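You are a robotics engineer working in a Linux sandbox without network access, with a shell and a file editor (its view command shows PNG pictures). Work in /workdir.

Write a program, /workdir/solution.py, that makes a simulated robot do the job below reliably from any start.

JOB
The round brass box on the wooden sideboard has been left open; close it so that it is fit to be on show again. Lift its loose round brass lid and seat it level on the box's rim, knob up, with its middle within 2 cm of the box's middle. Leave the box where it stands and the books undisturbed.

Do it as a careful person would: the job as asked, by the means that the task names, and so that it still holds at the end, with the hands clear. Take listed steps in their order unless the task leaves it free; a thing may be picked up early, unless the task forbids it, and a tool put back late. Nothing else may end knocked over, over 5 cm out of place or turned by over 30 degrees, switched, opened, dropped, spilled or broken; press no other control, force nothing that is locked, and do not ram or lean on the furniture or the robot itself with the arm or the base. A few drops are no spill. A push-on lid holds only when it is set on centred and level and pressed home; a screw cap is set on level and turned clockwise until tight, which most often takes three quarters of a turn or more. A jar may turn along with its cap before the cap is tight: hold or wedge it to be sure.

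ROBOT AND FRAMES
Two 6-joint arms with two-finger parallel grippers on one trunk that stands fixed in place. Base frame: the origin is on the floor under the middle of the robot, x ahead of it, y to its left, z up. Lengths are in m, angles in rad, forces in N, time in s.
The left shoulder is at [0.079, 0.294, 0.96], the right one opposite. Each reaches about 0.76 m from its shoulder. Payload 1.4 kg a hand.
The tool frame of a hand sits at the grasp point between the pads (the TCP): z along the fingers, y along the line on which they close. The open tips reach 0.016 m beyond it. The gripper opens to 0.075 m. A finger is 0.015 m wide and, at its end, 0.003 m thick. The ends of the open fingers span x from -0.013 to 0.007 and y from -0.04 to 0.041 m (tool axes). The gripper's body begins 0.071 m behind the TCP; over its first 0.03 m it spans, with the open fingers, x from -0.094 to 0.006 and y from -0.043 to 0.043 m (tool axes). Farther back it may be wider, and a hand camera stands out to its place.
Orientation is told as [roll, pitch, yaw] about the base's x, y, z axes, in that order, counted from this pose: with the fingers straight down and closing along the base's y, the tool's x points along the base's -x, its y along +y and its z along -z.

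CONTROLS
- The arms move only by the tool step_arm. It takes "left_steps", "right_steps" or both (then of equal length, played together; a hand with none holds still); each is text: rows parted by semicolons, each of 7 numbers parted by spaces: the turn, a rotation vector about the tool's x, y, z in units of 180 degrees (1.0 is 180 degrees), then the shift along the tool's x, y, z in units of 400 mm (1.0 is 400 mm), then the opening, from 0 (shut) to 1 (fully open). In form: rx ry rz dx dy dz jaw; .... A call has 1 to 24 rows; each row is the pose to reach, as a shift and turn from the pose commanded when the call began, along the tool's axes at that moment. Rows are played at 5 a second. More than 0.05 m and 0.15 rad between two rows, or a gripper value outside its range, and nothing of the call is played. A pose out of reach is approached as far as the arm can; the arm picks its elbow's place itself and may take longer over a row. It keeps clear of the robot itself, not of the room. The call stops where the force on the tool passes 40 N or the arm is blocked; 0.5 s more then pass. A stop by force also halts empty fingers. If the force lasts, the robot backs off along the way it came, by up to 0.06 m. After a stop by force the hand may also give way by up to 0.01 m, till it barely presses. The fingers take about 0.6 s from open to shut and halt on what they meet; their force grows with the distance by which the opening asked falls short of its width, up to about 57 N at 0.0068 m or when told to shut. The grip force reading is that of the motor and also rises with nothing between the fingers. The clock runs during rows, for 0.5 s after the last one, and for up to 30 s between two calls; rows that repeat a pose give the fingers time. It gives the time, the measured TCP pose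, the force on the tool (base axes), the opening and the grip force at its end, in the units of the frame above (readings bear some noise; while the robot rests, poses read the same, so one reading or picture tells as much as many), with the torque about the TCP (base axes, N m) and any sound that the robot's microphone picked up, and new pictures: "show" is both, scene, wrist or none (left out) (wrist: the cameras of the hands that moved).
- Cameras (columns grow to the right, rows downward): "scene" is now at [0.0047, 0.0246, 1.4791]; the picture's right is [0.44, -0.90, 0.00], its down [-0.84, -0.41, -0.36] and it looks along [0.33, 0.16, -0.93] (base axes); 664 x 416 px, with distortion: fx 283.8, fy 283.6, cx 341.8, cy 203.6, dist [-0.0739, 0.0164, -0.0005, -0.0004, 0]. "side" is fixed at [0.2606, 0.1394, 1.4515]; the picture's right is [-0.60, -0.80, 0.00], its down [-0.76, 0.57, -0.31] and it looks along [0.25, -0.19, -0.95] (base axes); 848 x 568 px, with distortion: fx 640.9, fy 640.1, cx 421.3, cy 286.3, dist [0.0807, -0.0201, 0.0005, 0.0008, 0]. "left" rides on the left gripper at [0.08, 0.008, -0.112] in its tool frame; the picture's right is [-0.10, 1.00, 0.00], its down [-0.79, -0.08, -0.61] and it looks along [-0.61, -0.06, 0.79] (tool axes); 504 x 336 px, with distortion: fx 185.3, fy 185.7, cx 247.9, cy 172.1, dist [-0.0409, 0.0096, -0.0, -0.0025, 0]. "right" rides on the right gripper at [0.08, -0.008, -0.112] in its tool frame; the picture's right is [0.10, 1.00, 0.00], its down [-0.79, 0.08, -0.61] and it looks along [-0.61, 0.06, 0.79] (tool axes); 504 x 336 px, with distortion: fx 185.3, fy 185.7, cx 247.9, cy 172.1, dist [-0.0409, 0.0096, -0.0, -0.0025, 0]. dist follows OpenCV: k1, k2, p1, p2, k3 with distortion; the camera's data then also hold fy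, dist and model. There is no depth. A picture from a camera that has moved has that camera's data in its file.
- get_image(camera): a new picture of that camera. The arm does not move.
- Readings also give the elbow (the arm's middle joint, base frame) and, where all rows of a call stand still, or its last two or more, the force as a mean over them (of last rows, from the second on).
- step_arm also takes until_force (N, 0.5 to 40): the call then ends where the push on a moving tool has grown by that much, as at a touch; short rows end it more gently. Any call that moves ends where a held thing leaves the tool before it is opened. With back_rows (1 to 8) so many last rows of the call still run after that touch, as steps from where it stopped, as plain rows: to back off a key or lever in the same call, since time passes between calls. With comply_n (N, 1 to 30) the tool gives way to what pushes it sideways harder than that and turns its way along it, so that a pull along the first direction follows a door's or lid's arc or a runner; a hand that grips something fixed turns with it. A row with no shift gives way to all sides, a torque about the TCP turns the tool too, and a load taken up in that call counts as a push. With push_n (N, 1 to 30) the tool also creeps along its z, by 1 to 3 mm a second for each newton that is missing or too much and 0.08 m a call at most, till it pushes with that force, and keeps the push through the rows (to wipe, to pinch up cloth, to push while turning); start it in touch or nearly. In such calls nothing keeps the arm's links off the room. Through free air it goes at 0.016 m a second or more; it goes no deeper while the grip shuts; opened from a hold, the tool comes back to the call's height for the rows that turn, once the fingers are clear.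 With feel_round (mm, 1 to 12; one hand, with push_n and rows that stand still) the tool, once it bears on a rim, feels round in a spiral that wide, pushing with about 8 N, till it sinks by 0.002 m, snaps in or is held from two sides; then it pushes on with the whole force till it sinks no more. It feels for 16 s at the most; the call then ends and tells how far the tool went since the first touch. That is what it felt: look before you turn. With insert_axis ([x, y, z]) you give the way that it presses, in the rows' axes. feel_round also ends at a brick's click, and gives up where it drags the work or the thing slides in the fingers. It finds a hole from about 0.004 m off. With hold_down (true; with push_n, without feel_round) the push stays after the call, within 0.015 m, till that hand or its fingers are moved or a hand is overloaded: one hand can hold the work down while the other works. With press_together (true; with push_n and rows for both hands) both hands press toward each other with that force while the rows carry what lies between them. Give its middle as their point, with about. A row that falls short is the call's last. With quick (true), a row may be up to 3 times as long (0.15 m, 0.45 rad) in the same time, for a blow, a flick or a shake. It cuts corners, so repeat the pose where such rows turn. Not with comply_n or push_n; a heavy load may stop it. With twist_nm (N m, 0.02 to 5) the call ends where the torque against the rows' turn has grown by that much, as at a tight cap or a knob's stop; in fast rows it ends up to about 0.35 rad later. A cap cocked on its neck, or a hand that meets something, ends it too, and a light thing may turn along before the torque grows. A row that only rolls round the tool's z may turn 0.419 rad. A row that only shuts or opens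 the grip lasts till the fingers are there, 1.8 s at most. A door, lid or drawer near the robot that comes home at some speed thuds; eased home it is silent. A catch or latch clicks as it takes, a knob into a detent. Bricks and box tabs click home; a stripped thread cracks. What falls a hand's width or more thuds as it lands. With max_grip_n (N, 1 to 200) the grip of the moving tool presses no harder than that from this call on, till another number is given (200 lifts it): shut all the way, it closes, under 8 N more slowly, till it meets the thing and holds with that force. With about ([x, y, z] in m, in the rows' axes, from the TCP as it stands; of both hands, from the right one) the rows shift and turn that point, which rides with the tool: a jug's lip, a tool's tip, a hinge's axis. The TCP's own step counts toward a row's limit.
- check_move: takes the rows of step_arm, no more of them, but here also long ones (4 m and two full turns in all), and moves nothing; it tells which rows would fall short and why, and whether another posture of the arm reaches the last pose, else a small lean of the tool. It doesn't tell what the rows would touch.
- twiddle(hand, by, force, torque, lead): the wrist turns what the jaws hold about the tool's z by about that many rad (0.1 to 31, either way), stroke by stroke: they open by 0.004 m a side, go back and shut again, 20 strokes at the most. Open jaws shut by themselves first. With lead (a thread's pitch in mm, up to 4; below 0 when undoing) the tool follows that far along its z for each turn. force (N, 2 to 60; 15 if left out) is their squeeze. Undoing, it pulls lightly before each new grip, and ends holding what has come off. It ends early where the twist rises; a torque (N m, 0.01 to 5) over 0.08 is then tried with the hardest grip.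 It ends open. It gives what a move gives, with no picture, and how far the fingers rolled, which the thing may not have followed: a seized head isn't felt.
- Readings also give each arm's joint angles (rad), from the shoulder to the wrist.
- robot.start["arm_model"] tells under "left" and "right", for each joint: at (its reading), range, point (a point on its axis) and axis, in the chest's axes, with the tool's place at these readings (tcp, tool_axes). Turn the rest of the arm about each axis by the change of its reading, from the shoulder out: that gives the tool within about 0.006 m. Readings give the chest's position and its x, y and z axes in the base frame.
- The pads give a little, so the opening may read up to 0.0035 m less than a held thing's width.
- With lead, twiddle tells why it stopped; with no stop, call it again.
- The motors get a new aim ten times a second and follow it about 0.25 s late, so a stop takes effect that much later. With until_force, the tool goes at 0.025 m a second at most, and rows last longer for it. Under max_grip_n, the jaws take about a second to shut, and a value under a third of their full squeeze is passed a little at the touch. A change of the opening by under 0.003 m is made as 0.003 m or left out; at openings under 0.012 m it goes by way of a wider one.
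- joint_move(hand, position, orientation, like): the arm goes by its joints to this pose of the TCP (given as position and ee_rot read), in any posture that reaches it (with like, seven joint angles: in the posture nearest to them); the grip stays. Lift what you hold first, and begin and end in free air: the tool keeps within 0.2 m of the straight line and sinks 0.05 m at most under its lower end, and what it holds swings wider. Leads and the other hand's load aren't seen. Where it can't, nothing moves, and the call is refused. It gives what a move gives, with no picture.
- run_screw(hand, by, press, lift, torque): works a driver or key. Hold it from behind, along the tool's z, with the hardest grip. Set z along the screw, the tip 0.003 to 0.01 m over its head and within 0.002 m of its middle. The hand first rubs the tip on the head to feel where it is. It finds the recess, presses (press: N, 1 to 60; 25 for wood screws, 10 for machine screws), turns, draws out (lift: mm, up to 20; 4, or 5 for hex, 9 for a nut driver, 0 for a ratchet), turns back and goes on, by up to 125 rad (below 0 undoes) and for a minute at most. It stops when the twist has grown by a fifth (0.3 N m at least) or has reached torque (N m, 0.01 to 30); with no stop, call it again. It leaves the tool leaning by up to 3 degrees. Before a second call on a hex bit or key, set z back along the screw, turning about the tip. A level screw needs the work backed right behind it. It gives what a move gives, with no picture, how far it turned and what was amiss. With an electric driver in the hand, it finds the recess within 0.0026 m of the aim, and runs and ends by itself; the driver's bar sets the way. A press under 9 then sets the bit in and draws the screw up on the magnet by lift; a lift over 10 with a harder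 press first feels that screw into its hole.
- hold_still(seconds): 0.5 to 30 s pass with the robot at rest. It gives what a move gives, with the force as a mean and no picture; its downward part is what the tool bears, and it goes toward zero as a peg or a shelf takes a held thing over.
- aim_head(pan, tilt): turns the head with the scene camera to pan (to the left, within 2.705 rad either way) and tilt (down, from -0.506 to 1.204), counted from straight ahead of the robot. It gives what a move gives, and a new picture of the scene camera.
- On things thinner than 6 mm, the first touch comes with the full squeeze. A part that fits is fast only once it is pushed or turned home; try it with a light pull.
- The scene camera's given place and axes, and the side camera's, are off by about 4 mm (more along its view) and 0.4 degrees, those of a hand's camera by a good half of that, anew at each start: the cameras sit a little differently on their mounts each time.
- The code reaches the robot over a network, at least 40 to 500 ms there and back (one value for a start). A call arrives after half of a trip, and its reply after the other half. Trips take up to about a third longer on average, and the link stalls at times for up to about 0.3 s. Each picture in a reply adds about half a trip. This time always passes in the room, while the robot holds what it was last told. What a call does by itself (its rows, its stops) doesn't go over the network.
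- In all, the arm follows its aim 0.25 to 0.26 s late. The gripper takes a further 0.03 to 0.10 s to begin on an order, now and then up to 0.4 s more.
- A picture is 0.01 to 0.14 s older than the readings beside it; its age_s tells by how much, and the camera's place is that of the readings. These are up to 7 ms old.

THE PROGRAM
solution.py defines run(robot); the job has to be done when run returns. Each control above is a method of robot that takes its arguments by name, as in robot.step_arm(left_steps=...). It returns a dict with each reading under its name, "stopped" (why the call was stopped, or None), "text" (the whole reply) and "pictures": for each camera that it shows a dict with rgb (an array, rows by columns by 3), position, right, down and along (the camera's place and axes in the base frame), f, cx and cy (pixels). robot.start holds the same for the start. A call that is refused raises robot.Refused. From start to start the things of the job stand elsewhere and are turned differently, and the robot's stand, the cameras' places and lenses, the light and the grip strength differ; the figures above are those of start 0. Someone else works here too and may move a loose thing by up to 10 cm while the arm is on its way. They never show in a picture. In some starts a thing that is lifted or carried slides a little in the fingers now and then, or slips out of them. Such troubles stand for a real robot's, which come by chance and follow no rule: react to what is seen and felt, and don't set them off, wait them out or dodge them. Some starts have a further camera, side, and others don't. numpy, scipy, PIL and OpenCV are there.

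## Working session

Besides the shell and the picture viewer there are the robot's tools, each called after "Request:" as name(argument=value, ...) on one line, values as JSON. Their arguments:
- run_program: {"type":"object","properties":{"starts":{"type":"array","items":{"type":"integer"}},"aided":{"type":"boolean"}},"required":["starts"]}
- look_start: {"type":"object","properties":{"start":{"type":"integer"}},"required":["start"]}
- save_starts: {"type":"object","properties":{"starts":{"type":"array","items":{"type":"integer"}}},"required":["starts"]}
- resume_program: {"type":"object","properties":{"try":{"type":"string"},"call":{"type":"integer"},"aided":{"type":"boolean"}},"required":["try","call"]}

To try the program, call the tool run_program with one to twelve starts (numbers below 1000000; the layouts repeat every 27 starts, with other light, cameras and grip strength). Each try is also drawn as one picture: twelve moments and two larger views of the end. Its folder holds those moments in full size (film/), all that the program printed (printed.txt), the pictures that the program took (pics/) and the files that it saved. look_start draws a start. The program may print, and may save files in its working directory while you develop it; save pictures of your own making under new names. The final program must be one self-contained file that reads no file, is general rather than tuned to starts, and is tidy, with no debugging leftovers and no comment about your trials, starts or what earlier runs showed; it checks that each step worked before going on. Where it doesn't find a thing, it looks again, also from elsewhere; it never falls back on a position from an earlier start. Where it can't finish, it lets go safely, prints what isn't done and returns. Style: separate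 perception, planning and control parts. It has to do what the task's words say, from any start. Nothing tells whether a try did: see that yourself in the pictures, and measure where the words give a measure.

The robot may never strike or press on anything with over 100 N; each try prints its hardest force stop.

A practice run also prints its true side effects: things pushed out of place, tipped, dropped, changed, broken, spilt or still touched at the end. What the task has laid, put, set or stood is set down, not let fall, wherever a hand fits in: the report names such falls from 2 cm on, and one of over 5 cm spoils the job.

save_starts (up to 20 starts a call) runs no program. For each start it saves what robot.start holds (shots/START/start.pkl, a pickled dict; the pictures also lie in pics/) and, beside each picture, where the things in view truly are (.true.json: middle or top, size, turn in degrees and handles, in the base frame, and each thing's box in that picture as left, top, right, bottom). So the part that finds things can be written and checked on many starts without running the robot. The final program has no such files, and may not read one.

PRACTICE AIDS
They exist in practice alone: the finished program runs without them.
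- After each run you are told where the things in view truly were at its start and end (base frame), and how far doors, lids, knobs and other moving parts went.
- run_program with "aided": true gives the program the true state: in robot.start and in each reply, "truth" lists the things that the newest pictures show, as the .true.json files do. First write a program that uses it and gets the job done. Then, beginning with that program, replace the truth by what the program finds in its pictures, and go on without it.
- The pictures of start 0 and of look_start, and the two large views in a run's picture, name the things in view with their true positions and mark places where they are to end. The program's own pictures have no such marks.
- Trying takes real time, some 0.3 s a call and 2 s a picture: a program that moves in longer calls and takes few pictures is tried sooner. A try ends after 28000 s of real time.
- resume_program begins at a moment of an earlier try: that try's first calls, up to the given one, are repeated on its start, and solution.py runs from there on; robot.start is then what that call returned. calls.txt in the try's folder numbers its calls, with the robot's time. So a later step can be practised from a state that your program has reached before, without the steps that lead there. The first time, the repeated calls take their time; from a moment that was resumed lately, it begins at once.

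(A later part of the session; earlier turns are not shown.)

Request:
run_program(starts=[216,217,218,219,220,221,222,223,224,225,226,227])

```text
start 216: the program ran to its end; ended at 75 s after 36 calls; force stops 0; side effects: none; picture: runs/035_start216/film.png
truly, at the start (base frame, m): brass lid middle [0.462, 0.09, 0.58], turned 147.0 degrees; round brass box middle [0.622, -0.093, 0.582], turned 154.0 degrees; Paper book middle [0.282, 0.348, 0.626], turned -48.0 degrees; Ferns book middle [0.278, 0.373, 0.651], turned -43.0 degrees; Quiet Rooms book middle [0.317, 0.341, 0.601], turned -39.0 degrees; Stone book middle [0.331, 0.341, 0.574], turned -45.0 degrees
truly, at the end (base frame, m): brass lid middle [0.621, -0.094, 0.62], turned 123.0 degrees; round brass box middle [0.622, -0.093, 0.582], turned 154.0 degrees; Ferns book middle [0.278, 0.373, 0.651], turned -43.0 degrees; Paper book middle [0.282, 0.348, 0.626], turned -48.0 degrees; Quiet Rooms book middle [0.317, 0.341, 0.601], turned -39.0 degrees; Stone book middle [0.331, 0.341, 0.574], turned -45.0 degrees
truly, parts that move: near top sideboard drawer slides from 0 (shut) to 300 (open) mm: 0 at the start, 0 to 0 on the way, 0 at the end; far top sideboard drawer slides from 0 (shut) to 300 (open) mm: 0 at the start, 0 to 0 on the way, 0 at the end; far middle sideboard drawer slides from 0 (shut) to 300 (open) mm: 0 at the start, 0 to 0 on the way, 0 at the end; near middle sideboard drawer slides from 0 (shut) to 300 (open) mm: 0 at the start, 0 to 0 on the way, 0 at the end
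The box is closed.

start 217: the program ran to its end; ended at 128 s after 51 calls; force stops 0; side effects: none; picture: runs/035_start217/film.png
truly, at the start (base frame, m): brass lid middle [0.419, 0.264, 0.58], turned 131.0 degrees; round brass box middle [0.652, 0.124, 0.582], turned -84.0 degrees; Ferns book middle [0.187, 0.463, 0.651], turned -43.0 degrees; Quiet Rooms book middle [0.226, 0.431, 0.601], turned -39.0 degrees; Paper book middle [0.191, 0.438, 0.626], turned -48.0 degrees; Stone book middle [0.24, 0.431, 0.574], turned -45.0 degrees; far top sideboard drawer middle [0.366, 0.285, 0.426], slid to 0.0 (shut 0.0, open 0.3)
truly, at the end (base frame, m): brass lid middle [0.654, 0.125, 0.62], turned 128.0 degrees; round brass box middle [0.652, 0.124, 0.582], turned -84.0 degrees; Ferns book middle [0.187, 0.463, 0.651], turned -43.0 degrees; Paper book middle [0.191, 0.438, 0.626], turned -48.0 degrees; Quiet Rooms book middle [0.226, 0.431, 0.601], turned -39.0 degrees; Stone book middle [0.24, 0.431, 0.574], turned -45.0 degrees; far top sideboard drawer middle [0.366, 0.285, 0.426], slid to 0.0 (shut 0.0, open 0.3)
truly, parts that move: far top sideboard drawer slides from 0 (shut) to 300 (open) mm: 0 at the start, 0 to 0 on the way, 0 at the end; near top sideboard drawer slides from 0 (shut) to 300 (open) mm: 0 at the start, 0 to 0 on the way, 0 at the end; far middle sideboard drawer slides from 0 (shut) to 300 (open) mm: 0 at the start, 0 to 0 on the way, 0 at the end; near middle sideboard drawer slides from 0 (shut) to 300 (open) mm: 0 at the start, 0 to 0 on the way, 0 at the end
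Setback: the lid has moved.
The box is closed.

start 218: the program ran to its end; ended at 143 s after 60 calls; force stops 0; side effects: none; picture: runs/035_start218/film.png
truly, at the start (base frame, m): brass lid middle [0.47, 0.166, 0.58], turned 45.0 degrees; round brass box middle [0.694, -0.036, 0.582], turned 14.0 degrees; Ferns book middle [0.265, 0.385, 0.651], turned -43.0 degrees; Paper book middle [0.269, 0.361, 0.626], turned -48.0 degrees; Quiet Rooms book middle [0.304, 0.353, 0.601], turned -39.0 degrees; Stone book middle [0.318, 0.353, 0.574], turned -45.0 degrees; far top sideboard drawer middle [0.401, 0.249, 0.426], slid to 0.0 (shut 0.0, open 0.3)
truly, at the end (base frame, m): brass lid middle [0.695, -0.037, 0.62], turned 17.0 degrees; round brass box middle [0.694, -0.035, 0.582], turned 14.0 degrees; Ferns book middle [0.265, 0.385, 0.651], turned -43.0 degrees; Paper book middle [0.269, 0.361, 0.626], turned -48.0 degrees; Quiet Rooms book middle [0.304, 0.353, 0.601], turned -39.0 degrees; Stone book middle [0.318, 0.353, 0.574], turned -45.0 degrees
truly, parts that move: far top sideboard drawer slides from 0 (shut) to 300 (open) mm: 0 at the start, 0 to 0 on the way, 0 at the end; near top sideboard drawer slides from 0 (shut) to 300 (open) mm: 0 at the start, 0 to 0 on the way, 0 at the end; far middle sideboard drawer slides from 0 (shut) to 300 (open) mm: 0 at the start, 0 to 0 on the way, 0 at the end; near middle sideboard drawer slides from 0 (shut) to 300 (open) mm: 0 at the start, 0 to 0 on the way, 0 at the end
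Setback: right arm: stopped in row 7 (right hand): the held thing left the tool; the commanded pose is now the measured one.
The box is closed.

start 219: the program ran to its end; ended at 125 s after 50 calls; force stops 0; side effects: none; picture: runs/035_start219/film.png
truly, at the start (base frame, m): brass lid middle [0.505, 0.131, 0.58], turned 45.0 degrees; round brass box middle [0.643, 0.002, 0.582], turned -47.0 degrees; Ferns book middle [0.3, 0.351, 0.651], turned -43.0 degrees; Paper book middle [0.303, 0.326, 0.626], turned -48.0 degrees; Quiet Rooms book middle [0.339, 0.319, 0.601], turned -39.0 degrees; Stone book middle [0.353, 0.319, 0.574], turned -45.0 degrees; far top sideboard drawer middle [0.437, 0.214, 0.426], slid to 0.0 (shut 0.0, open 0.3)
truly, at the end (base frame, m): brass lid middle [0.64, 0.003, 0.62], turned 2.0 degrees; round brass box middle [0.643, 0.002, 0.582], turned -47.0 degrees; Ferns book middle [0.3, 0.351, 0.651], turned -43.0 degrees; Paper book middle [0.303, 0.326, 0.626], turned -48.0 degrees; Quiet Rooms book middle [0.339, 0.319, 0.601], turned -39.0 degrees; Stone book middle [0.353, 0.319, 0.574], turned -45.0 degrees; short blue vase middle [0.143, 0.708, 0.707], turned 45.0 degrees
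truly, parts that move: far top sideboard drawer slides from 0 (shut) to 300 (open) mm: 0 at the start, 0 to 0 on the way, 0 at the end; near top sideboard drawer slides from 0 (shut) to 300 (open) mm: 0 at the start, 0 to 0 on the way, 0 at the end; far middle sideboard drawer slides from 0 (shut) to 300 (open) mm: 0 at the start, 0 to 0 on the way, 0 at the end; near middle sideboard drawer slides from 0 (shut) to 300 (open) mm: 0 at the start, 0 to 0 on the way, 0 at the end
Setback: the lid has moved.
The box is closed.

start 220: the program ran to its end; ended at 91 s after 37 calls; force stops 0; side effects: none; picture: runs/035_start220/film.png
truly, at the start (base frame, m): brass lid middle [0.496, 0.189, 0.58], turned 53.0 degrees; round brass box middle [0.608, -0.027, 0.582], turned -23.0 degrees; Quiet Rooms book middle [0.266, 0.392, 0.601], turned -39.0 degrees; Paper book middle [0.231, 0.399, 0.626], turned -48.0 degrees; Ferns book middle [0.227, 0.424, 0.651], turned -43.0 degrees; Stone book middle [0.28, 0.392, 0.574], turned -45.0 degrees; far top sideboard drawer middle [0.401, 0.249, 0.426], slid to 0.0 (shut 0.0, open 0.3)
truly, at the end (base frame, m): brass lid middle [0.608, -0.028, 0.62], turned 27.0 degrees; round brass box middle [0.608, -0.027, 0.582], turned -23.0 degrees; Ferns book middle [0.227, 0.424, 0.651], turned -43.0 degrees; Paper book middle [0.231, 0.399, 0.626], turned -48.0 degrees; Quiet Rooms book middle [0.266, 0.392, 0.601], turned -39.0 degrees; Stone book middle [0.28, 0.392, 0.574], turned -45.0 degrees
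truly, parts that move: far top sideboard drawer slides from 0 (shut) to 300 (open) mm: 0 at the start, 0 to 0 on the way, 0 at the end; near top sideboard drawer slides from 0 (shut) to 300 (open) mm: 0 at the start, 0 to 0 on the way, 0 at the end; far middle sideboard drawer slides from 0 (shut) to 300 (open) mm: 0 at the start, 0 to 0 on the way, 0 at the end; near middle sideboard drawer slides from 0 (shut) to 300 (open) mm: 0 at the start, 0 to 0 on the way, 0 at the end
The box is closed.

start 221: the program ran to its end; ended at 139 s after 67 calls; force stops 0; side effects: none; picture: runs/035_start221/film.png
truly, at the start (base frame, m): brass lid middle [0.591, 0.195, 0.58], turned 45.0 degrees; round brass box middle [0.651, -0.05, 0.582], turned -69.0 degrees; Paper book middle [0.39, 0.39, 0.626], turned -48.0 degrees; Ferns book middle [0.386, 0.414, 0.651], turned -43.0 degrees; Quiet Rooms book middle [0.425, 0.382, 0.601], turned -39.0 degrees; Stone book middle [0.439, 0.382, 0.574], turned -45.0 degrees; far top sideboard drawer middle [0.401, 0.249, 0.426], slid to 0.0 (shut 0.0, open 0.3)
truly, at the end (base frame, m): brass lid middle [0.65, -0.051, 0.62], turned -17.0 degrees; round brass box middle [0.651, -0.05, 0.582], turned -69.0 degrees; Ferns book middle [0.386, 0.414, 0.651], turned -43.0 degrees; Paper book middle [0.39, 0.39, 0.626], turned -48.0 degrees; Quiet Rooms book middle [0.425, 0.382, 0.601], turned -39.0 degrees; Stone book middle [0.439, 0.382, 0.574], turned -45.0 degrees
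truly, parts that move: far top sideboard drawer slides from 0 (shut) to 300 (open) mm: 0 at the start, 0 to 0 on the way, 0 at the end; near top sideboard drawer slides from 0 (shut) to 300 (open) mm: 0 at the start, 0 to 0 on the way, 0 at the end; far middle sideboard drawer slides from 0 (shut) to 300 (open) mm: 0 at the start, 0 to 0 on the way, 0 at the end; near middle sideboard drawer slides from 0 (shut) to 300 (open) mm: 0 at the start, 0 to 0 on the way, 0 at the end
The box is closed.

start 222: the program ran to its end; ended at 216 s after 86 calls; force stops 0; side effects: none; picture: runs/035_start222/film.png
truly, at the start (base frame, m): brass lid middle [0.649, 0.155, 0.58], turned -137.0 degrees; round brass box middle [0.711, -0.078, 0.582], turned 131.0 degrees; Quiet Rooms book middle [0.351, 0.378, 0.601], turned -39.0 degrees; Paper book middle [0.315, 0.385, 0.626], turned -48.0 degrees; Ferns book middle [0.312, 0.409, 0.651], turned -43.0 degrees; Stone book middle [0.365, 0.378, 0.574], turned -45.0 degrees; far top sideboard drawer middle [0.437, 0.284, 0.426], slid to 0.0 (shut 0.0, open 0.3)
truly, at the end (base frame, m): brass lid middle [0.708, -0.078, 0.62], turned -167.0 degrees; round brass box middle [0.711, -0.078, 0.582], turned 131.0 degrees; Ferns book middle [0.312, 0.409, 0.651], turned -43.0 degrees; Paper book middle [0.315, 0.385, 0.626], turned -48.0 degrees; Quiet Rooms book middle [0.351, 0.378, 0.601], turned -39.0 degrees; Stone book middle [0.365, 0.378, 0.574], turned -45.0 degrees
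truly, parts that move: far top sideboard drawer slides from 0 (shut) to 300 (open) mm: 0 at the start, 0 to 0 on the way, 0 at the end; near top sideboard drawer slides from 0 (shut) to 300 (open) mm: 0 at the start, 0 to 0 on the way, 0 at the end; near middle sideboard drawer slides from 0 (shut) to 300 (open) mm: 0 at the start, 0 to 0 on the way, 0 at the end; far middle sideboard drawer slides from 0 (shut) to 300 (open) mm: 0 at the start, 0 to 0 on the way, 0 at the end
Setback: the lid has moved.
The box is closed.

start 223: the program ran to its end; ended at 74 s after 37 calls; force stops 0; side effects: none; picture: runs/035_start223/film.png
truly, at the start (base frame, m): brass lid middle [0.544, 0.122, 0.58], turned -159.0 degrees; round brass box middle [0.687, -0.055, 0.582], turned 48.0 degrees; Quiet Rooms book middle [0.289, 0.317, 0.601], turned -39.0 degrees; Ferns book middle [0.25, 0.349, 0.651], turned -43.0 degrees; Paper book middle [0.254, 0.325, 0.626], turned -48.0 degrees; Stone book middle [0.303, 0.317, 0.574], turned -45.0 degrees; far top sideboard drawer middle [0.366, 0.284, 0.426], slid to 0.0 (shut 0.0, open 0.3)
truly, at the end (base frame, m): brass lid middle [0.687, -0.055, 0.62], turned -178.0 degrees; round brass box middle [0.687, -0.055, 0.582], turned 48.0 degrees; Ferns book middle [0.25, 0.349, 0.651], turned -43.0 degrees; Paper book middle [0.254, 0.325, 0.626], turned -48.0 degrees; Quiet Rooms book middle [0.289, 0.317, 0.601], turned -39.0 degrees; Stone book middle [0.303, 0.317, 0.574], turned -45.0 degrees; far top sideboard drawer middle [0.366, 0.284, 0.426], slid to 0.0 (shut 0.0, open 0.3)
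truly, parts that move: far top sideboard drawer slides from 0 (shut) to 300 (open) mm: 0 at the start, 0 to 0 on the way, 0 at the end; near top sideboard drawer slides from 0 (shut) to 300 (open) mm: 0 at the start, 0 to 0 on the way, 0 at the end; near middle sideboard drawer slides from 0 (shut) to 300 (open) mm: 0 at the start, 0 to 0 on the way, 0 at the end; far middle sideboard drawer slides from 0 (shut) to 300 (open) mm: 0 at the start, 0 to 0 on the way, 0 at the end
The box is closed.

start 224: the program ran to its end; ended at 80 s after 36 calls; force stops 0; side effects: none; picture: runs/035_start224/film.png
truly, at the start (base frame, m): brass lid middle [0.523, 0.175, 0.58], turned -46.0 degrees; round brass box middle [0.682, 0.067, 0.582], turned -44.0 degrees; Paper book middle [0.34, 0.481, 0.626], turned -48.0 degrees; Ferns book middle [0.337, 0.506, 0.651], turned -43.0 degrees; Quiet Rooms book middle [0.376, 0.474, 0.601], turned -39.0 degrees; Stone book middle [0.39, 0.474, 0.574], turned -45.0 degrees; far top sideboard drawer middle [0.331, 0.32, 0.426], slid to 0.0 (shut 0.0, open 0.3)
truly, at the end (base frame, m): brass lid middle [0.682, 0.065, 0.62], turned -50.0 degrees; round brass box middle [0.682, 0.067, 0.582], turned -44.0 degrees; Ferns book middle [0.337, 0.506, 0.651], turned -43.0 degrees; Paper book middle [0.34, 0.481, 0.626], turned -48.0 degrees; Quiet Rooms book middle [0.376, 0.474, 0.601], turned -39.0 degrees; Stone book middle [0.39, 0.474, 0.574], turned -45.0 degrees; far top sideboard drawer middle [0.331, 0.32, 0.426], slid to 0.0 (shut 0.0, open 0.3)
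truly, parts that move: far top sideboard drawer slides from 0 (shut) to 300 (open) mm: 0 at the start, 0 to 0 on the way, 0 at the end; near top sideboard drawer slides from 0 (shut) to 300 (open) mm: 0 at the start, 0 to 0 on the way, 0 at the end; near middle sideboard drawer slides from 0 (shut) to 300 (open) mm: 0 at the start, 0 to 0 on the way, 0 at the end; far middle sideboard drawer slides from 0 (shut) to 300 (open) mm: 0 at the start, 0 to 0 on the way, 0 at the end
The box is closed.

start 225: the program ran to its end; ended at 174 s after 83 calls; force stops 0; side effects: none; picture: runs/035_start225/film.png
truly, at the start (base frame, m): brass lid middle [0.572, 0.148, 0.58], turned 45.0 degrees; round brass box middle [0.653, -0.114, 0.582], turned 123.0 degrees; Ferns book middle [0.337, 0.366, 0.651], turned -43.0 degrees; Paper book middle [0.341, 0.341, 0.626], turned -48.0 degrees; Quiet Rooms book middle [0.376, 0.334, 0.601], turned -39.0 degrees; short blue vase middle [0.108, 0.744, 0.707], turned 45.0 degrees; Stone book middle [0.39, 0.334, 0.574], turned -45.0 degrees; tall blue vase middle [-0.037, 0.699, 0.757], turned 45.0 degrees
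truly, at the end (base frame, m): brass lid middle [0.651, -0.115, 0.62], turned -9.0 degrees; round brass box middle [0.653, -0.114, 0.582], turned 123.0 degrees; Ferns book middle [0.337, 0.366, 0.651], turned -43.0 degrees; Paper book middle [0.341, 0.341, 0.626], turned -48.0 degrees; Quiet Rooms book middle [0.376, 0.334, 0.601], turned -39.0 degrees; Stone book middle [0.39, 0.334, 0.574], turned -45.0 degrees
truly, parts that move: near top sideboard drawer slides from 0 (shut) to 300 (open) mm: 0 at the start, 0 to 0 on the way, 0 at the end; far top sideboard drawer slides from 0 (shut) to 300 (open) mm: 0 at the start, 0 to 0 on the way, 0 at the end; far middle sideboard drawer slides from 0 (shut) to 300 (open) mm: 0 at the start, 0 to 0 on the way, 0 at the end; near middle sideboard drawer slides from 0 (shut) to 300 (open) mm: 0 at the start, 0 to 0 on the way, 0 at the end
Setback: the lid has moved.
The box is closed.

start 226: the program ran to its end; ended at 84 s after 38 calls; force stops 0; side effects: none; picture: runs/035_start226/film.png
truly, at the start (base frame, m): brass lid middle [0.518, 0.25, 0.58], turned 62.0 degrees; round brass box middle [0.693, 0.031, 0.582], turned -131.0 degrees; Ferns book middle [0.228, 0.422, 0.651], turned -43.0 degrees; Paper book middle [0.232, 0.397, 0.626], turned -48.0 degrees; Quiet Rooms book middle [0.267, 0.39, 0.601], turned -39.0 degrees; Stone book middle [0.281, 0.39, 0.574], turned -45.0 degrees; far top sideboard drawer middle [0.401, 0.249, 0.426], slid to 0.0 (shut 0.0, open 0.3)
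truly, at the end (base frame, m): brass lid middle [0.693, 0.03, 0.62], turned 25.0 degrees; round brass box middle [0.693, 0.031, 0.582], turned -131.0 degrees; Ferns book middle [0.228, 0.422, 0.651], turned -43.0 degrees; Paper book middle [0.232, 0.397, 0.626], turned -48.0 degrees; Quiet Rooms book middle [0.267, 0.39, 0.601], turned -39.0 degrees; Stone book middle [0.281, 0.39, 0.574], turned -45.0 degrees
truly, parts that move: far top sideboard drawer slides from 0 (shut) to 300 (open) mm: 0 at the start, 0 to 0 on the way, 0 at the end; near top sideboard drawer slides from 0 (shut) to 300 (open) mm: 0 at the start, 0 to 0 on the way, 0 at the end; far middle sideboard drawer slides from 0 (shut) to 300 (open) mm: 0 at the start, 0 to 0 on the way, 0 at the end; near middle sideboard drawer slides from 0 (shut) to 300 (open) mm: 0 at the start, 0 to 0 on the way, 0 at the end
The box is closed.

start 227: the program ran to its end; ended at 193 s after 88 calls; force stops 0; side effects: none; picture: runs/035_start227/film.png
truly, at the start (base frame, m): brass lid middle [0.576, 0.146, 0.58], turned 135.0 degrees; round brass box middle [0.687, -0.034, 0.582], turned 136.0 degrees; Ferns book middle [0.345, 0.373, 0.651], turned -43.0 degrees; Paper book middle [0.349, 0.349, 0.626], turned -48.0 degrees; Quiet Rooms book middle [0.384, 0.341, 0.601], turned -39.0 degrees; Stone book middle [0.398, 0.341, 0.574], turned -45.0 degrees
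truly, at the end (base frame, m): brass lid middle [0.687, -0.035, 0.62], turned 113.0 degrees; round brass box middle [0.687, -0.034, 0.582], turned 136.0 degrees; Ferns book middle [0.345, 0.373, 0.651], turned -43.0 degrees; Paper book middle [0.349, 0.349, 0.626], turned -48.0 degrees; Quiet Rooms book middle [0.384, 0.341, 0.601], turned -39.0 degrees; Stone book middle [0.398, 0.341, 0.574], turned -45.0 degrees
truly, parts that move: near top sideboard drawer slides from 0 (shut) to 300 (open) mm: 0 at the start, 0 to 0 on the way, 0 at the end; far top sideboard drawer slides from 0 (shut) to 300 (open) mm: 0 at the start, 0 to 0 on the way, 0 at the end; far middle sideboard drawer slides from 0 (shut) to 300 (open) mm: 0 at the start, 0 to 0 on the way, 0 at the end; near middle sideboard drawer slides from 0 (shut) to 300 (open) mm: 0 at the start, 0 to 0 on the way, 0 at the end
Setback: right arm: stopped in row 6 (right hand): the held thing left the tool; the commanded pose is now the measured one.
The box is closed.
```

View /workdir/runs/035_start218/film.png

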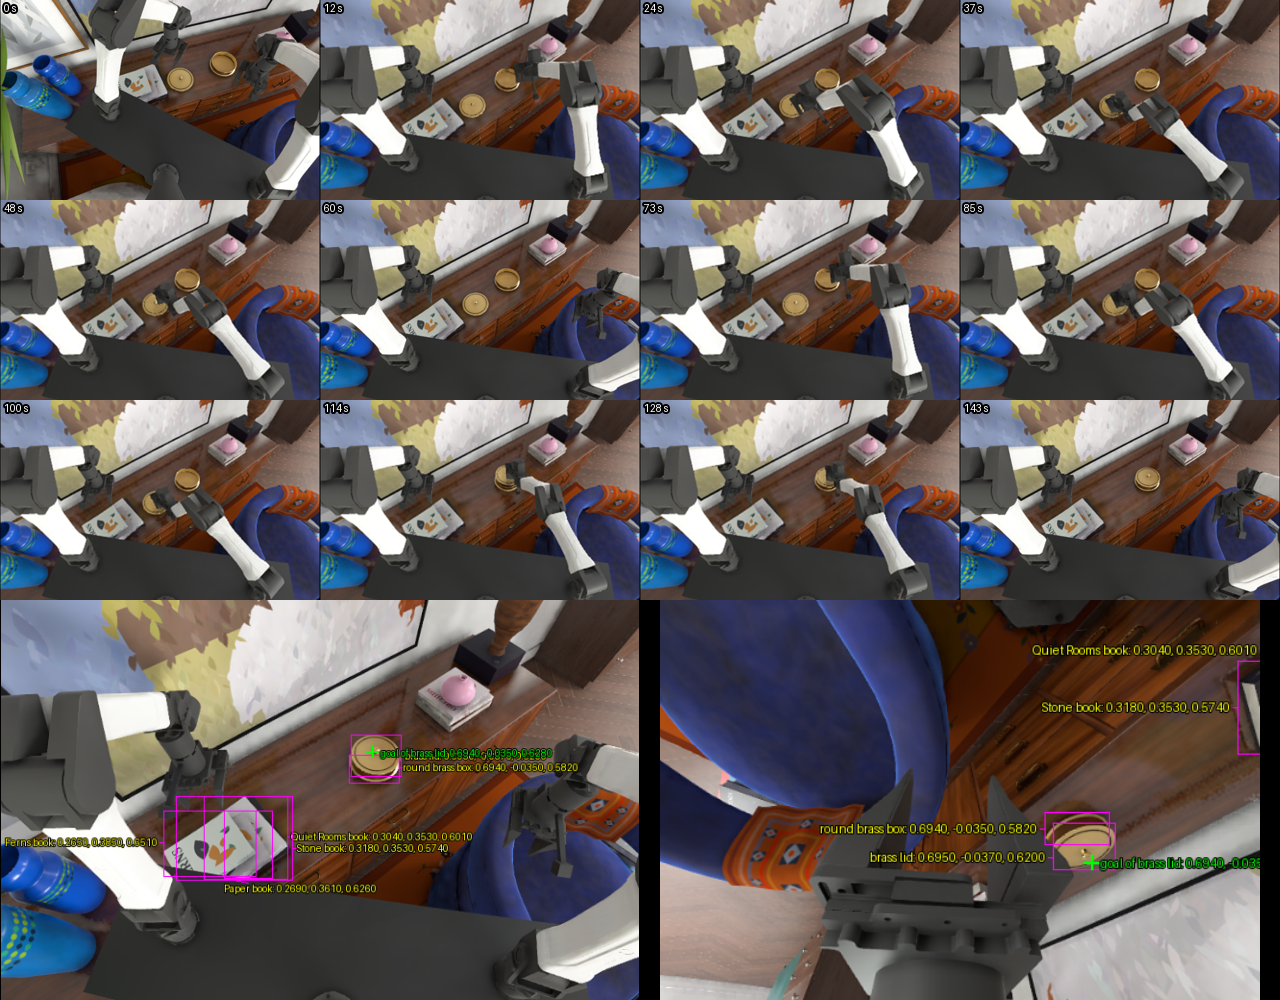

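```bash
cd /workdir; ls runs/035_start218 runs/035_start218/pics; cut -c1-150 runs/035_start218/calls.txt | head -40; ls runs/035_start227/pics; cut -c1-100 runs/035_start227/calls.txt | sed -n 35,70p
```

```text
runs/035_start218:
calls.txt
film
film.png
pics
printed.txt
solution.py

runs/035_start218/pics:
000_left.json
000_left.png
000_right.json
000_right.png
000_scene.json
000_scene.png
000_side.json
000_side.png
003_scene.json
003_scene.png
009_right.json
009_right.png
012_right.json
012_right.png
015_right.json
015_right.png
017_right.json
017_right.png
020_right.json
020_right.png
023_right.json
023_right.png
034_scene.json
034_scene.png
040_right.json
040_right.png
043_right.json
043_right.png
046_right.json
046_right.png
048_right.json
048_right.png
051_right.json
051_right.png
056_right.json
056_right.png
060_right.json
060_right.png
063_right.json
063_right.png
065_right.json
065_right.png
070_right.json
070_right.png
077_right.json
077_right.png
1 1.2 s joint_move
2 2.6 s joint_move
3 4.1 s aim_head
4 12.4 s step_arm
5 14.8 s step_arm
6 17.5 s step_arm
7 17.7 s get_image
8 24.1 s step_arm
9 24.4 s get_image
10 29.7 s step_arm
11 30.0 s get_image
12 33.6 s step_arm
13 33.9 s get_image
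14 37.3 s step_arm
15 37.5 s get_image
16 39.6 s step_arm
17 42.2 s step_arm
18 42.5 s get_image
19 45.3 s step_arm
20 48.1 s hold_still
21 49.4 s step_arm
22 51.2 s step_arm
23 55.1 s step_arm
24 57.3 s step_arm
25 58.9 s joint_move
26 60.3 s aim_head
27 68.2 s step_arm
28 70.8 s step_arm
29 73.5 s step_arm
30 73.8 s get_image
31 79.9 s step_arm
32 80.1 s get_image
33 85.5 s step_arm
34 85.8 s get_image
35 89.3 s step_arm
36 89.6 s get_image
37 93.0 s step_arm
38 93.4 s get_image
39 96.0 s step_arm
40 97.5 s step_arm
000_left.json
000_left.png
000_right.json
000_right.png
000_scene.json
000_scene.png
000_side.json
000_side.png
003_scene.json
003_scene.png
009_left.json
009_left.png
012_left.json
012_left.png
015_left.json
015_left.png
017_left.json
017_left.png
020_left.json
020_left.png
025_left.json
025_left.png
029_left.json
029_left.png
040_scene.json
040_scene.png
045_right.json
045_right.png
048_right.json
048_right.png
050_right.json
050_right.png
053_right.json
053_right.png
056_right.json
056_right.png
059_right.json
059_right.png
069_scene.json
069_scene.png
074_right.json
074_right.png
077_right.json
077_right.png
079_right.json
079_right.png
082_right.json
082_right.png
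084_right.json
084_right.png
089_right.json
089_right.png
093_right.json
093_right.png
095_right.json
095_right.png
097_right.json
097_right.png
102_right.json
102_right.png
108_right.json
108_right.png
35 80.7 s get_image
36 86.1 s step_arm
37 86.2 s get_image
38 91.1 s step_arm
39 91.2 s get_image
40 94.6 s step_arm
41 94.8 s get_image
42 98.2 s step_arm
43 98.4 s get_image
44 100.2 s step_arm
45 102.7 s step_arm
46 102.8 s get_image
47 105.3 s step_arm
48 108.0 s hold_still
49 109.0 s step_arm
50 110.7 s step_arm
51 114.4 s step_arm
52 116.4 s step_arm
53 117.8 s joint_move
54 119.0 s aim_head
55 126.8 s step_arm
56 129.1 s step_arm
57 131.6 s step_arm
58 131.7 s get_image
59 136.9 s step_arm
60 137.1 s get_image
61 141.8 s step_arm
62 141.9 s get_image
63 145.3 s step_arm
64 145.4 s get_image
65 148.7 s step_arm
66 148.9 s get_image
67 151.3 s step_arm
68 152.9 s step_arm
69 155.4 s step_arm
70 155.5 s get_image
```

Request:
run_program(starts=[228,229,230,231,232,233,234,235])

```text
start 228: the program ran to its end; ended at 94 s after 39 calls; force stops 0; side effects: none; picture: runs/036_start228/film.png
truly, at the start (base frame, m): brass lid middle [0.471, 0.165, 0.58], turned 45.0 degrees; round brass box middle [0.605, -0.069, 0.582], turned 27.0 degrees; Ferns book middle [0.266, 0.385, 0.651], turned -43.0 degrees; Paper book middle [0.269, 0.36, 0.626], turned -48.0 degrees; Quiet Rooms book middle [0.305, 0.353, 0.601], turned -39.0 degrees; Stone book middle [0.319, 0.353, 0.574], turned -45.0 degrees; far top sideboard drawer middle [0.401, 0.249, 0.426], slid to 0.0 (shut 0.0, open 0.3)
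truly, at the end (base frame, m): brass lid middle [0.603, -0.071, 0.62], turned 19.0 degrees; round brass box middle [0.605, -0.069, 0.582], turned 27.0 degrees; Ferns book middle [0.266, 0.385, 0.651], turned -43.0 degrees; Paper book middle [0.269, 0.36, 0.626], turned -48.0 degrees; Quiet Rooms book middle [0.305, 0.353, 0.601], turned -39.0 degrees; Stone book middle [0.319, 0.353, 0.574], turned -45.0 degrees
truly, parts that move: far top sideboard drawer slides from 0 (shut) to 300 (open) mm: 0 at the start, 0 to 0 on the way, 0 at the end; near top sideboard drawer slides from 0 (shut) to 300 (open) mm: 0 at the start, 0 to 0 on the way, 0 at the end; far middle sideboard drawer slides from 0 (shut) to 300 (open) mm: 0 at the start, 0 to 0 on the way, 0 at the end; near middle sideboard drawer slides from 0 (shut) to 300 (open) mm: 0 at the start, 0 to 0 on the way, 0 at the end
The box is closed.

start 229: the program ran to its end; ended at 87 s after 37 calls; force stops 0; side effects: none; picture: runs/036_start229/film.png
truly, at the start (base frame, m): brass lid middle [0.429, 0.078, 0.58], turned -44.0 degrees; round brass box middle [0.7, -0.085, 0.582], turned 81.0 degrees; Ferns book middle [0.252, 0.351, 0.651], turned -43.0 degrees; Paper book middle [0.255, 0.326, 0.626], turned -48.0 degrees; Quiet Rooms book middle [0.291, 0.319, 0.601], turned -39.0 degrees; Stone book middle [0.305, 0.319, 0.574], turned -45.0 degrees
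truly, at the end (base frame, m): brass lid middle [0.699, -0.087, 0.62], turned -71.0 degrees; round brass box middle [0.7, -0.085, 0.582], turned 81.0 degrees; Ferns book middle [0.252, 0.351, 0.651], turned -43.0 degrees; Paper book middle [0.255, 0.326, 0.626], turned -48.0 degrees; Quiet Rooms book middle [0.291, 0.319, 0.601], turned -39.0 degrees; Stone book middle [0.305, 0.319, 0.574], turned -45.0 degrees; far top sideboard drawer middle [0.366, 0.284, 0.426], slid to 0.0 (shut 0.0, open 0.3)
truly, parts that move: far top sideboard drawer slides from 0 (shut) to 300 (open) mm: 0 at the start, 0 to 0 on the way, 0 at the end; near top sideboard drawer slides from 0 (shut) to 300 (open) mm: 0 at the start, 0 to 0 on the way, 0 at the end; far middle sideboard drawer slides from 0 (shut) to 300 (open) mm: 0 at the start, 0 to 0 on the way, 0 at the end; near middle sideboard drawer slides from 0 (shut) to 300 (open) mm: 0 at the start, 0 to 0 on the way, 0 at the end; near sideboard left door turns from 0 (shut) to 100 (open) degrees: 0 at the start, 0 to 0 on the way, 0 at the end
The box is closed.

start 230: the program ran to its end; ended at 154 s after 61 calls; force stops 0; side effects: none; picture: runs/036_start230/film.png
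truly, at the start (base frame, m): brass lid middle [0.614, 0.214, 0.58], turned 38.0 degrees; round brass box middle [0.686, -0.047, 0.582], turned -112.0 degrees; Ferns book middle [0.369, 0.397, 0.651], turned -43.0 degrees; Paper book middle [0.373, 0.373, 0.626], turned -48.0 degrees; Quiet Rooms book middle [0.408, 0.366, 0.601], turned -39.0 degrees; Stone book middle [0.422, 0.366, 0.574], turned -45.0 degrees; far top sideboard drawer middle [0.401, 0.249, 0.426], slid to 0.0 (shut 0.0, open 0.3)
truly, at the end (base frame, m): brass lid middle [0.686, -0.047, 0.62], turned -16.0 degrees; round brass box middle [0.686, -0.047, 0.582], turned -112.0 degrees; Ferns book middle [0.369, 0.397, 0.651], turned -43.0 degrees; Paper book middle [0.373, 0.373, 0.626], turned -48.0 degrees; Quiet Rooms book middle [0.408, 0.366, 0.601], turned -39.0 degrees; Stone book middle [0.422, 0.366, 0.574], turned -45.0 degrees
truly, parts that move: far top sideboard drawer slides from 0 (shut) to 300 (open) mm: 0 at the start, 0 to 0 on the way, 0 at the end; near top sideboard drawer slides from 0 (shut) to 300 (open) mm: 0 at the start, 0 to 0 on the way, 0 at the end; far middle sideboard drawer slides from 0 (shut) to 300 (open) mm: 0 at the start, 0 to 0 on the way, 0 at the end; near middle sideboard drawer slides from 0 (shut) to 300 (open) mm: 0 at the start, 0 to 0 on the way, 0 at the end
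The box is closed.

start 231: the program ran to its end; ended at 85 s after 39 calls; force stops 0; side effects: none; picture: runs/036_start231/film.png
truly, at the start (base frame, m): brass lid middle [0.488, 0.206, 0.58], turned 25.0 degrees; round brass box middle [0.569, -0.056, 0.582], turned -41.0 degrees; Paper book middle [0.234, 0.395, 0.626], turned -48.0 degrees; Quiet Rooms book middle [0.269, 0.388, 0.601], turned -39.0 degrees; Ferns book middle [0.231, 0.42, 0.651], turned -43.0 degrees; Stone book middle [0.284, 0.388, 0.574], turned -45.0 degrees; far top sideboard drawer middle [0.366, 0.285, 0.426], slid to 0.0 (shut 0.0, open 0.3)
truly, at the end (base frame, m): brass lid middle [0.569, -0.056, 0.62], turned -18.0 degrees; round brass box middle [0.569, -0.056, 0.582], turned -41.0 degrees; Ferns book middle [0.231, 0.42, 0.651], turned -43.0 degrees; Paper book middle [0.234, 0.395, 0.626], turned -48.0 degrees; Quiet Rooms book middle [0.269, 0.388, 0.601], turned -39.0 degrees; Stone book middle [0.284, 0.388, 0.574], turned -45.0 degrees; far top sideboard drawer middle [0.366, 0.285, 0.426], slid to 0.0 (shut 0.0, open 0.3)
truly, parts that move: far top sideboard drawer slides from 0 (shut) to 300 (open) mm: 0 at the start, 0 to 0 on the way, 0 at the end; near top sideboard drawer slides from 0 (shut) to 300 (open) mm: 0 at the start, 0 to 0 on the way, 0 at the end; far middle sideboard drawer slides from 0 (shut) to 300 (open) mm: 0 at the start, 0 to 0 on the way, 0 at the end; near middle sideboard drawer slides from 0 (shut) to 300 (open) mm: 0 at the start, 0 to 0 on the way, 0 at the end
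The box is closed.

start 232: the program ran to its end; ended at 116 s after 50 calls; force stops 0; side effects: none; picture: runs/036_start232/film.png
truly, at the start (base frame, m): brass lid middle [0.54, 0.105, 0.58], turned 104.0 degrees; round brass box middle [0.67, -0.102, 0.582], turned 113.0 degrees; Ferns book middle [0.359, 0.387, 0.651], turned -43.0 degrees; Paper book middle [0.362, 0.362, 0.626], turned -48.0 degrees; Quiet Rooms book middle [0.397, 0.355, 0.601], turned -39.0 degrees; Stone book middle [0.412, 0.355, 0.574], turned -45.0 degrees; far top sideboard drawer middle [0.401, 0.249, 0.426], slid to 0.0 (shut 0.0, open 0.3)
truly, at the end (base frame, m): brass lid middle [0.67, -0.102, 0.62], turned 76.0 degrees; round brass box middle [0.67, -0.102, 0.582], turned 113.0 degrees; Ferns book middle [0.359, 0.387, 0.651], turned -43.0 degrees; Paper book middle [0.362, 0.362, 0.626], turned -48.0 degrees; Quiet Rooms book middle [0.397, 0.355, 0.601], turned -39.0 degrees; Stone book middle [0.412, 0.355, 0.574], turned -45.0 degrees
truly, parts that move: far top sideboard drawer slides from 0 (shut) to 300 (open) mm: 0 at the start, 0 to 0 on the way, 0 at the end; near top sideboard drawer slides from 0 (shut) to 300 (open) mm: 0 at the start, 0 to 0 on the way, 0 at the end; near middle sideboard drawer slides from 0 (shut) to 300 (open) mm: 0 at the start, 0 to 0 on the way, 0 at the end; far middle sideboard drawer slides from 0 (shut) to 300 (open) mm: 0 at the start, 0 to 0 on the way, 0 at the end
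Setback: the lid has moved.
The box is closed.

start 233: the program ran to its end; ended at 124 s after 49 calls; force stops 0; side effects: none; picture: runs/036_start233/film.png
truly, at the start (base frame, m): brass lid middle [0.576, 0.235, 0.58], turned -40.0 degrees; round brass box middle [0.598, -0.024, 0.582], turned -38.0 degrees; Ferns book middle [0.331, 0.43, 0.651], turned -43.0 degrees; Paper book middle [0.334, 0.405, 0.626], turned -48.0 degrees; Quiet Rooms book middle [0.37, 0.398, 0.601], turned -39.0 degrees; Stone book middle [0.384, 0.398, 0.574], turned -45.0 degrees; short blue vase middle [0.072, 0.779, 0.707], turned 45.0 degrees; tall blue vase middle [-0.072, 0.734, 0.757], turned 45.0 degrees
truly, at the end (base frame, m): brass lid middle [0.597, -0.024, 0.62], turned -55.0 degrees; round brass box middle [0.598, -0.024, 0.582], turned -38.0 degrees; Ferns book middle [0.331, 0.43, 0.651], turned -43.0 degrees; Paper book middle [0.334, 0.405, 0.626], turned -48.0 degrees; Quiet Rooms book middle [0.37, 0.398, 0.601], turned -39.0 degrees; Stone book middle [0.384, 0.398, 0.574], turned -45.0 degrees; far top sideboard drawer middle [0.366, 0.285, 0.426], slid to 0.0 (shut 0.0, open 0.3)
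truly, parts that move: far top sideboard drawer slides from 0 (shut) to 300 (open) mm: 0 at the start, 0 to 0 on the way, 0 at the end; near top sideboard drawer slides from 0 (shut) to 300 (open) mm: 0 at the start, 0 to 0 on the way, 0 at the end; far middle sideboard drawer slides from 0 (shut) to 300 (open) mm: 0 at the start, 0 to 0 on the way, 0 at the end; near middle sideboard drawer slides from 0 (shut) to 300 (open) mm: 0 at the start, 0 to 0 on the way, 0 at the end
Setback: the lid has moved.
The box is closed.

start 234: the program ran to its end; ended at 80 s after 34 calls; force stops 0; side effects: none; picture: runs/036_start234/film.png
truly, at the start (base frame, m): brass lid middle [0.525, 0.112, 0.58], turned 45.0 degrees; round brass box middle [0.652, -0.072, 0.582], turned -140.0 degrees; Ferns book middle [0.32, 0.331, 0.651], turned -43.0 degrees; Paper book middle [0.323, 0.306, 0.626], turned -48.0 degrees; Quiet Rooms book middle [0.359, 0.299, 0.601], turned -39.0 degrees; Stone book middle [0.373, 0.299, 0.574], turned -45.0 degrees; far top sideboard drawer middle [0.366, 0.284, 0.426], slid to 0.0 (shut 0.0, open 0.3)
truly, at the end (base frame, m): brass lid middle [0.652, -0.072, 0.62], turned 25.0 degrees; round brass box middle [0.652, -0.072, 0.582], turned -140.0 degrees; Ferns book middle [0.32, 0.331, 0.651], turned -43.0 degrees; Paper book middle [0.323, 0.306, 0.626], turned -48.0 degrees; Quiet Rooms book middle [0.359, 0.299, 0.601], turned -39.0 degrees; Stone book middle [0.373, 0.299, 0.574], turned -45.0 degrees; far top sideboard drawer middle [0.366, 0.284, 0.426], slid to 0.0 (shut 0.0, open 0.3)
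truly, parts that move: far top sideboard drawer slides from 0 (shut) to 300 (open) mm: 0 at the start, 0 to 0 on the way, 0 at the end; near top sideboard drawer slides from 0 (shut) to 300 (open) mm: 0 at the start, 0 to 0 on the way, 0 at the end; near middle sideboard drawer slides from 0 (shut) to 300 (open) mm: 0 at the start, 0 to 0 on the way, 0 at the end; far middle sideboard drawer slides from 0 (shut) to 300 (open) mm: 0 at the start, 0 to 0 on the way, 0 at the end
The box is closed.

start 235: the program ran to its end; ended at 167 s after 72 calls; force stops 0; side effects: none; picture: runs/036_start235/film.png
truly, at the start (base frame, m): brass lid middle [0.728, 0.176, 0.58], turned -160.0 degrees; round brass box middle [0.658, -0.116, 0.582], turned -70.0 degrees; Ferns book middle [0.409, 0.367, 0.651], turned -43.0 degrees; short blue vase middle [0.143, 0.708, 0.707], turned 45.0 degrees; Paper book middle [0.413, 0.342, 0.626], turned -48.0 degrees; Quiet Rooms book middle [0.448, 0.335, 0.601], turned -39.0 degrees; tall blue vase middle [-0.001, 0.663, 0.757], turned 45.0 degrees; Stone book middle [0.463, 0.335, 0.574], turned -45.0 degrees
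truly, at the end (base frame, m): brass lid middle [0.658, -0.116, 0.62], turned 152.0 degrees; round brass box middle [0.658, -0.116, 0.582], turned -70.0 degrees; Ferns book middle [0.409, 0.367, 0.651], turned -43.0 degrees; Paper book middle [0.413, 0.342, 0.626], turned -48.0 degrees; Quiet Rooms book middle [0.448, 0.335, 0.601], turned -39.0 degrees; Stone book middle [0.463, 0.335, 0.574], turned -45.0 degrees; short blue vase middle [0.143, 0.708, 0.707], turned 45.0 degrees
truly, parts that move: far top sideboard drawer slides from 0 (shut) to 300 (open) mm: 0 at the start, 0 to 0 on the way, 0 at the end; near top sideboard drawer slides from 0 (shut) to 300 (open) mm: 0 at the start, 0 to 0 on the way, 0 at the end; near middle sideboard drawer slides from 0 (shut) to 300 (open) mm: 0 at the start, 0 to 0 on the way, 0 at the end; far middle sideboard drawer slides from 0 (shut) to 300 (open) mm: 0 at the start, 0 to 0 on the way, 0 at the end
The box is closed.
```

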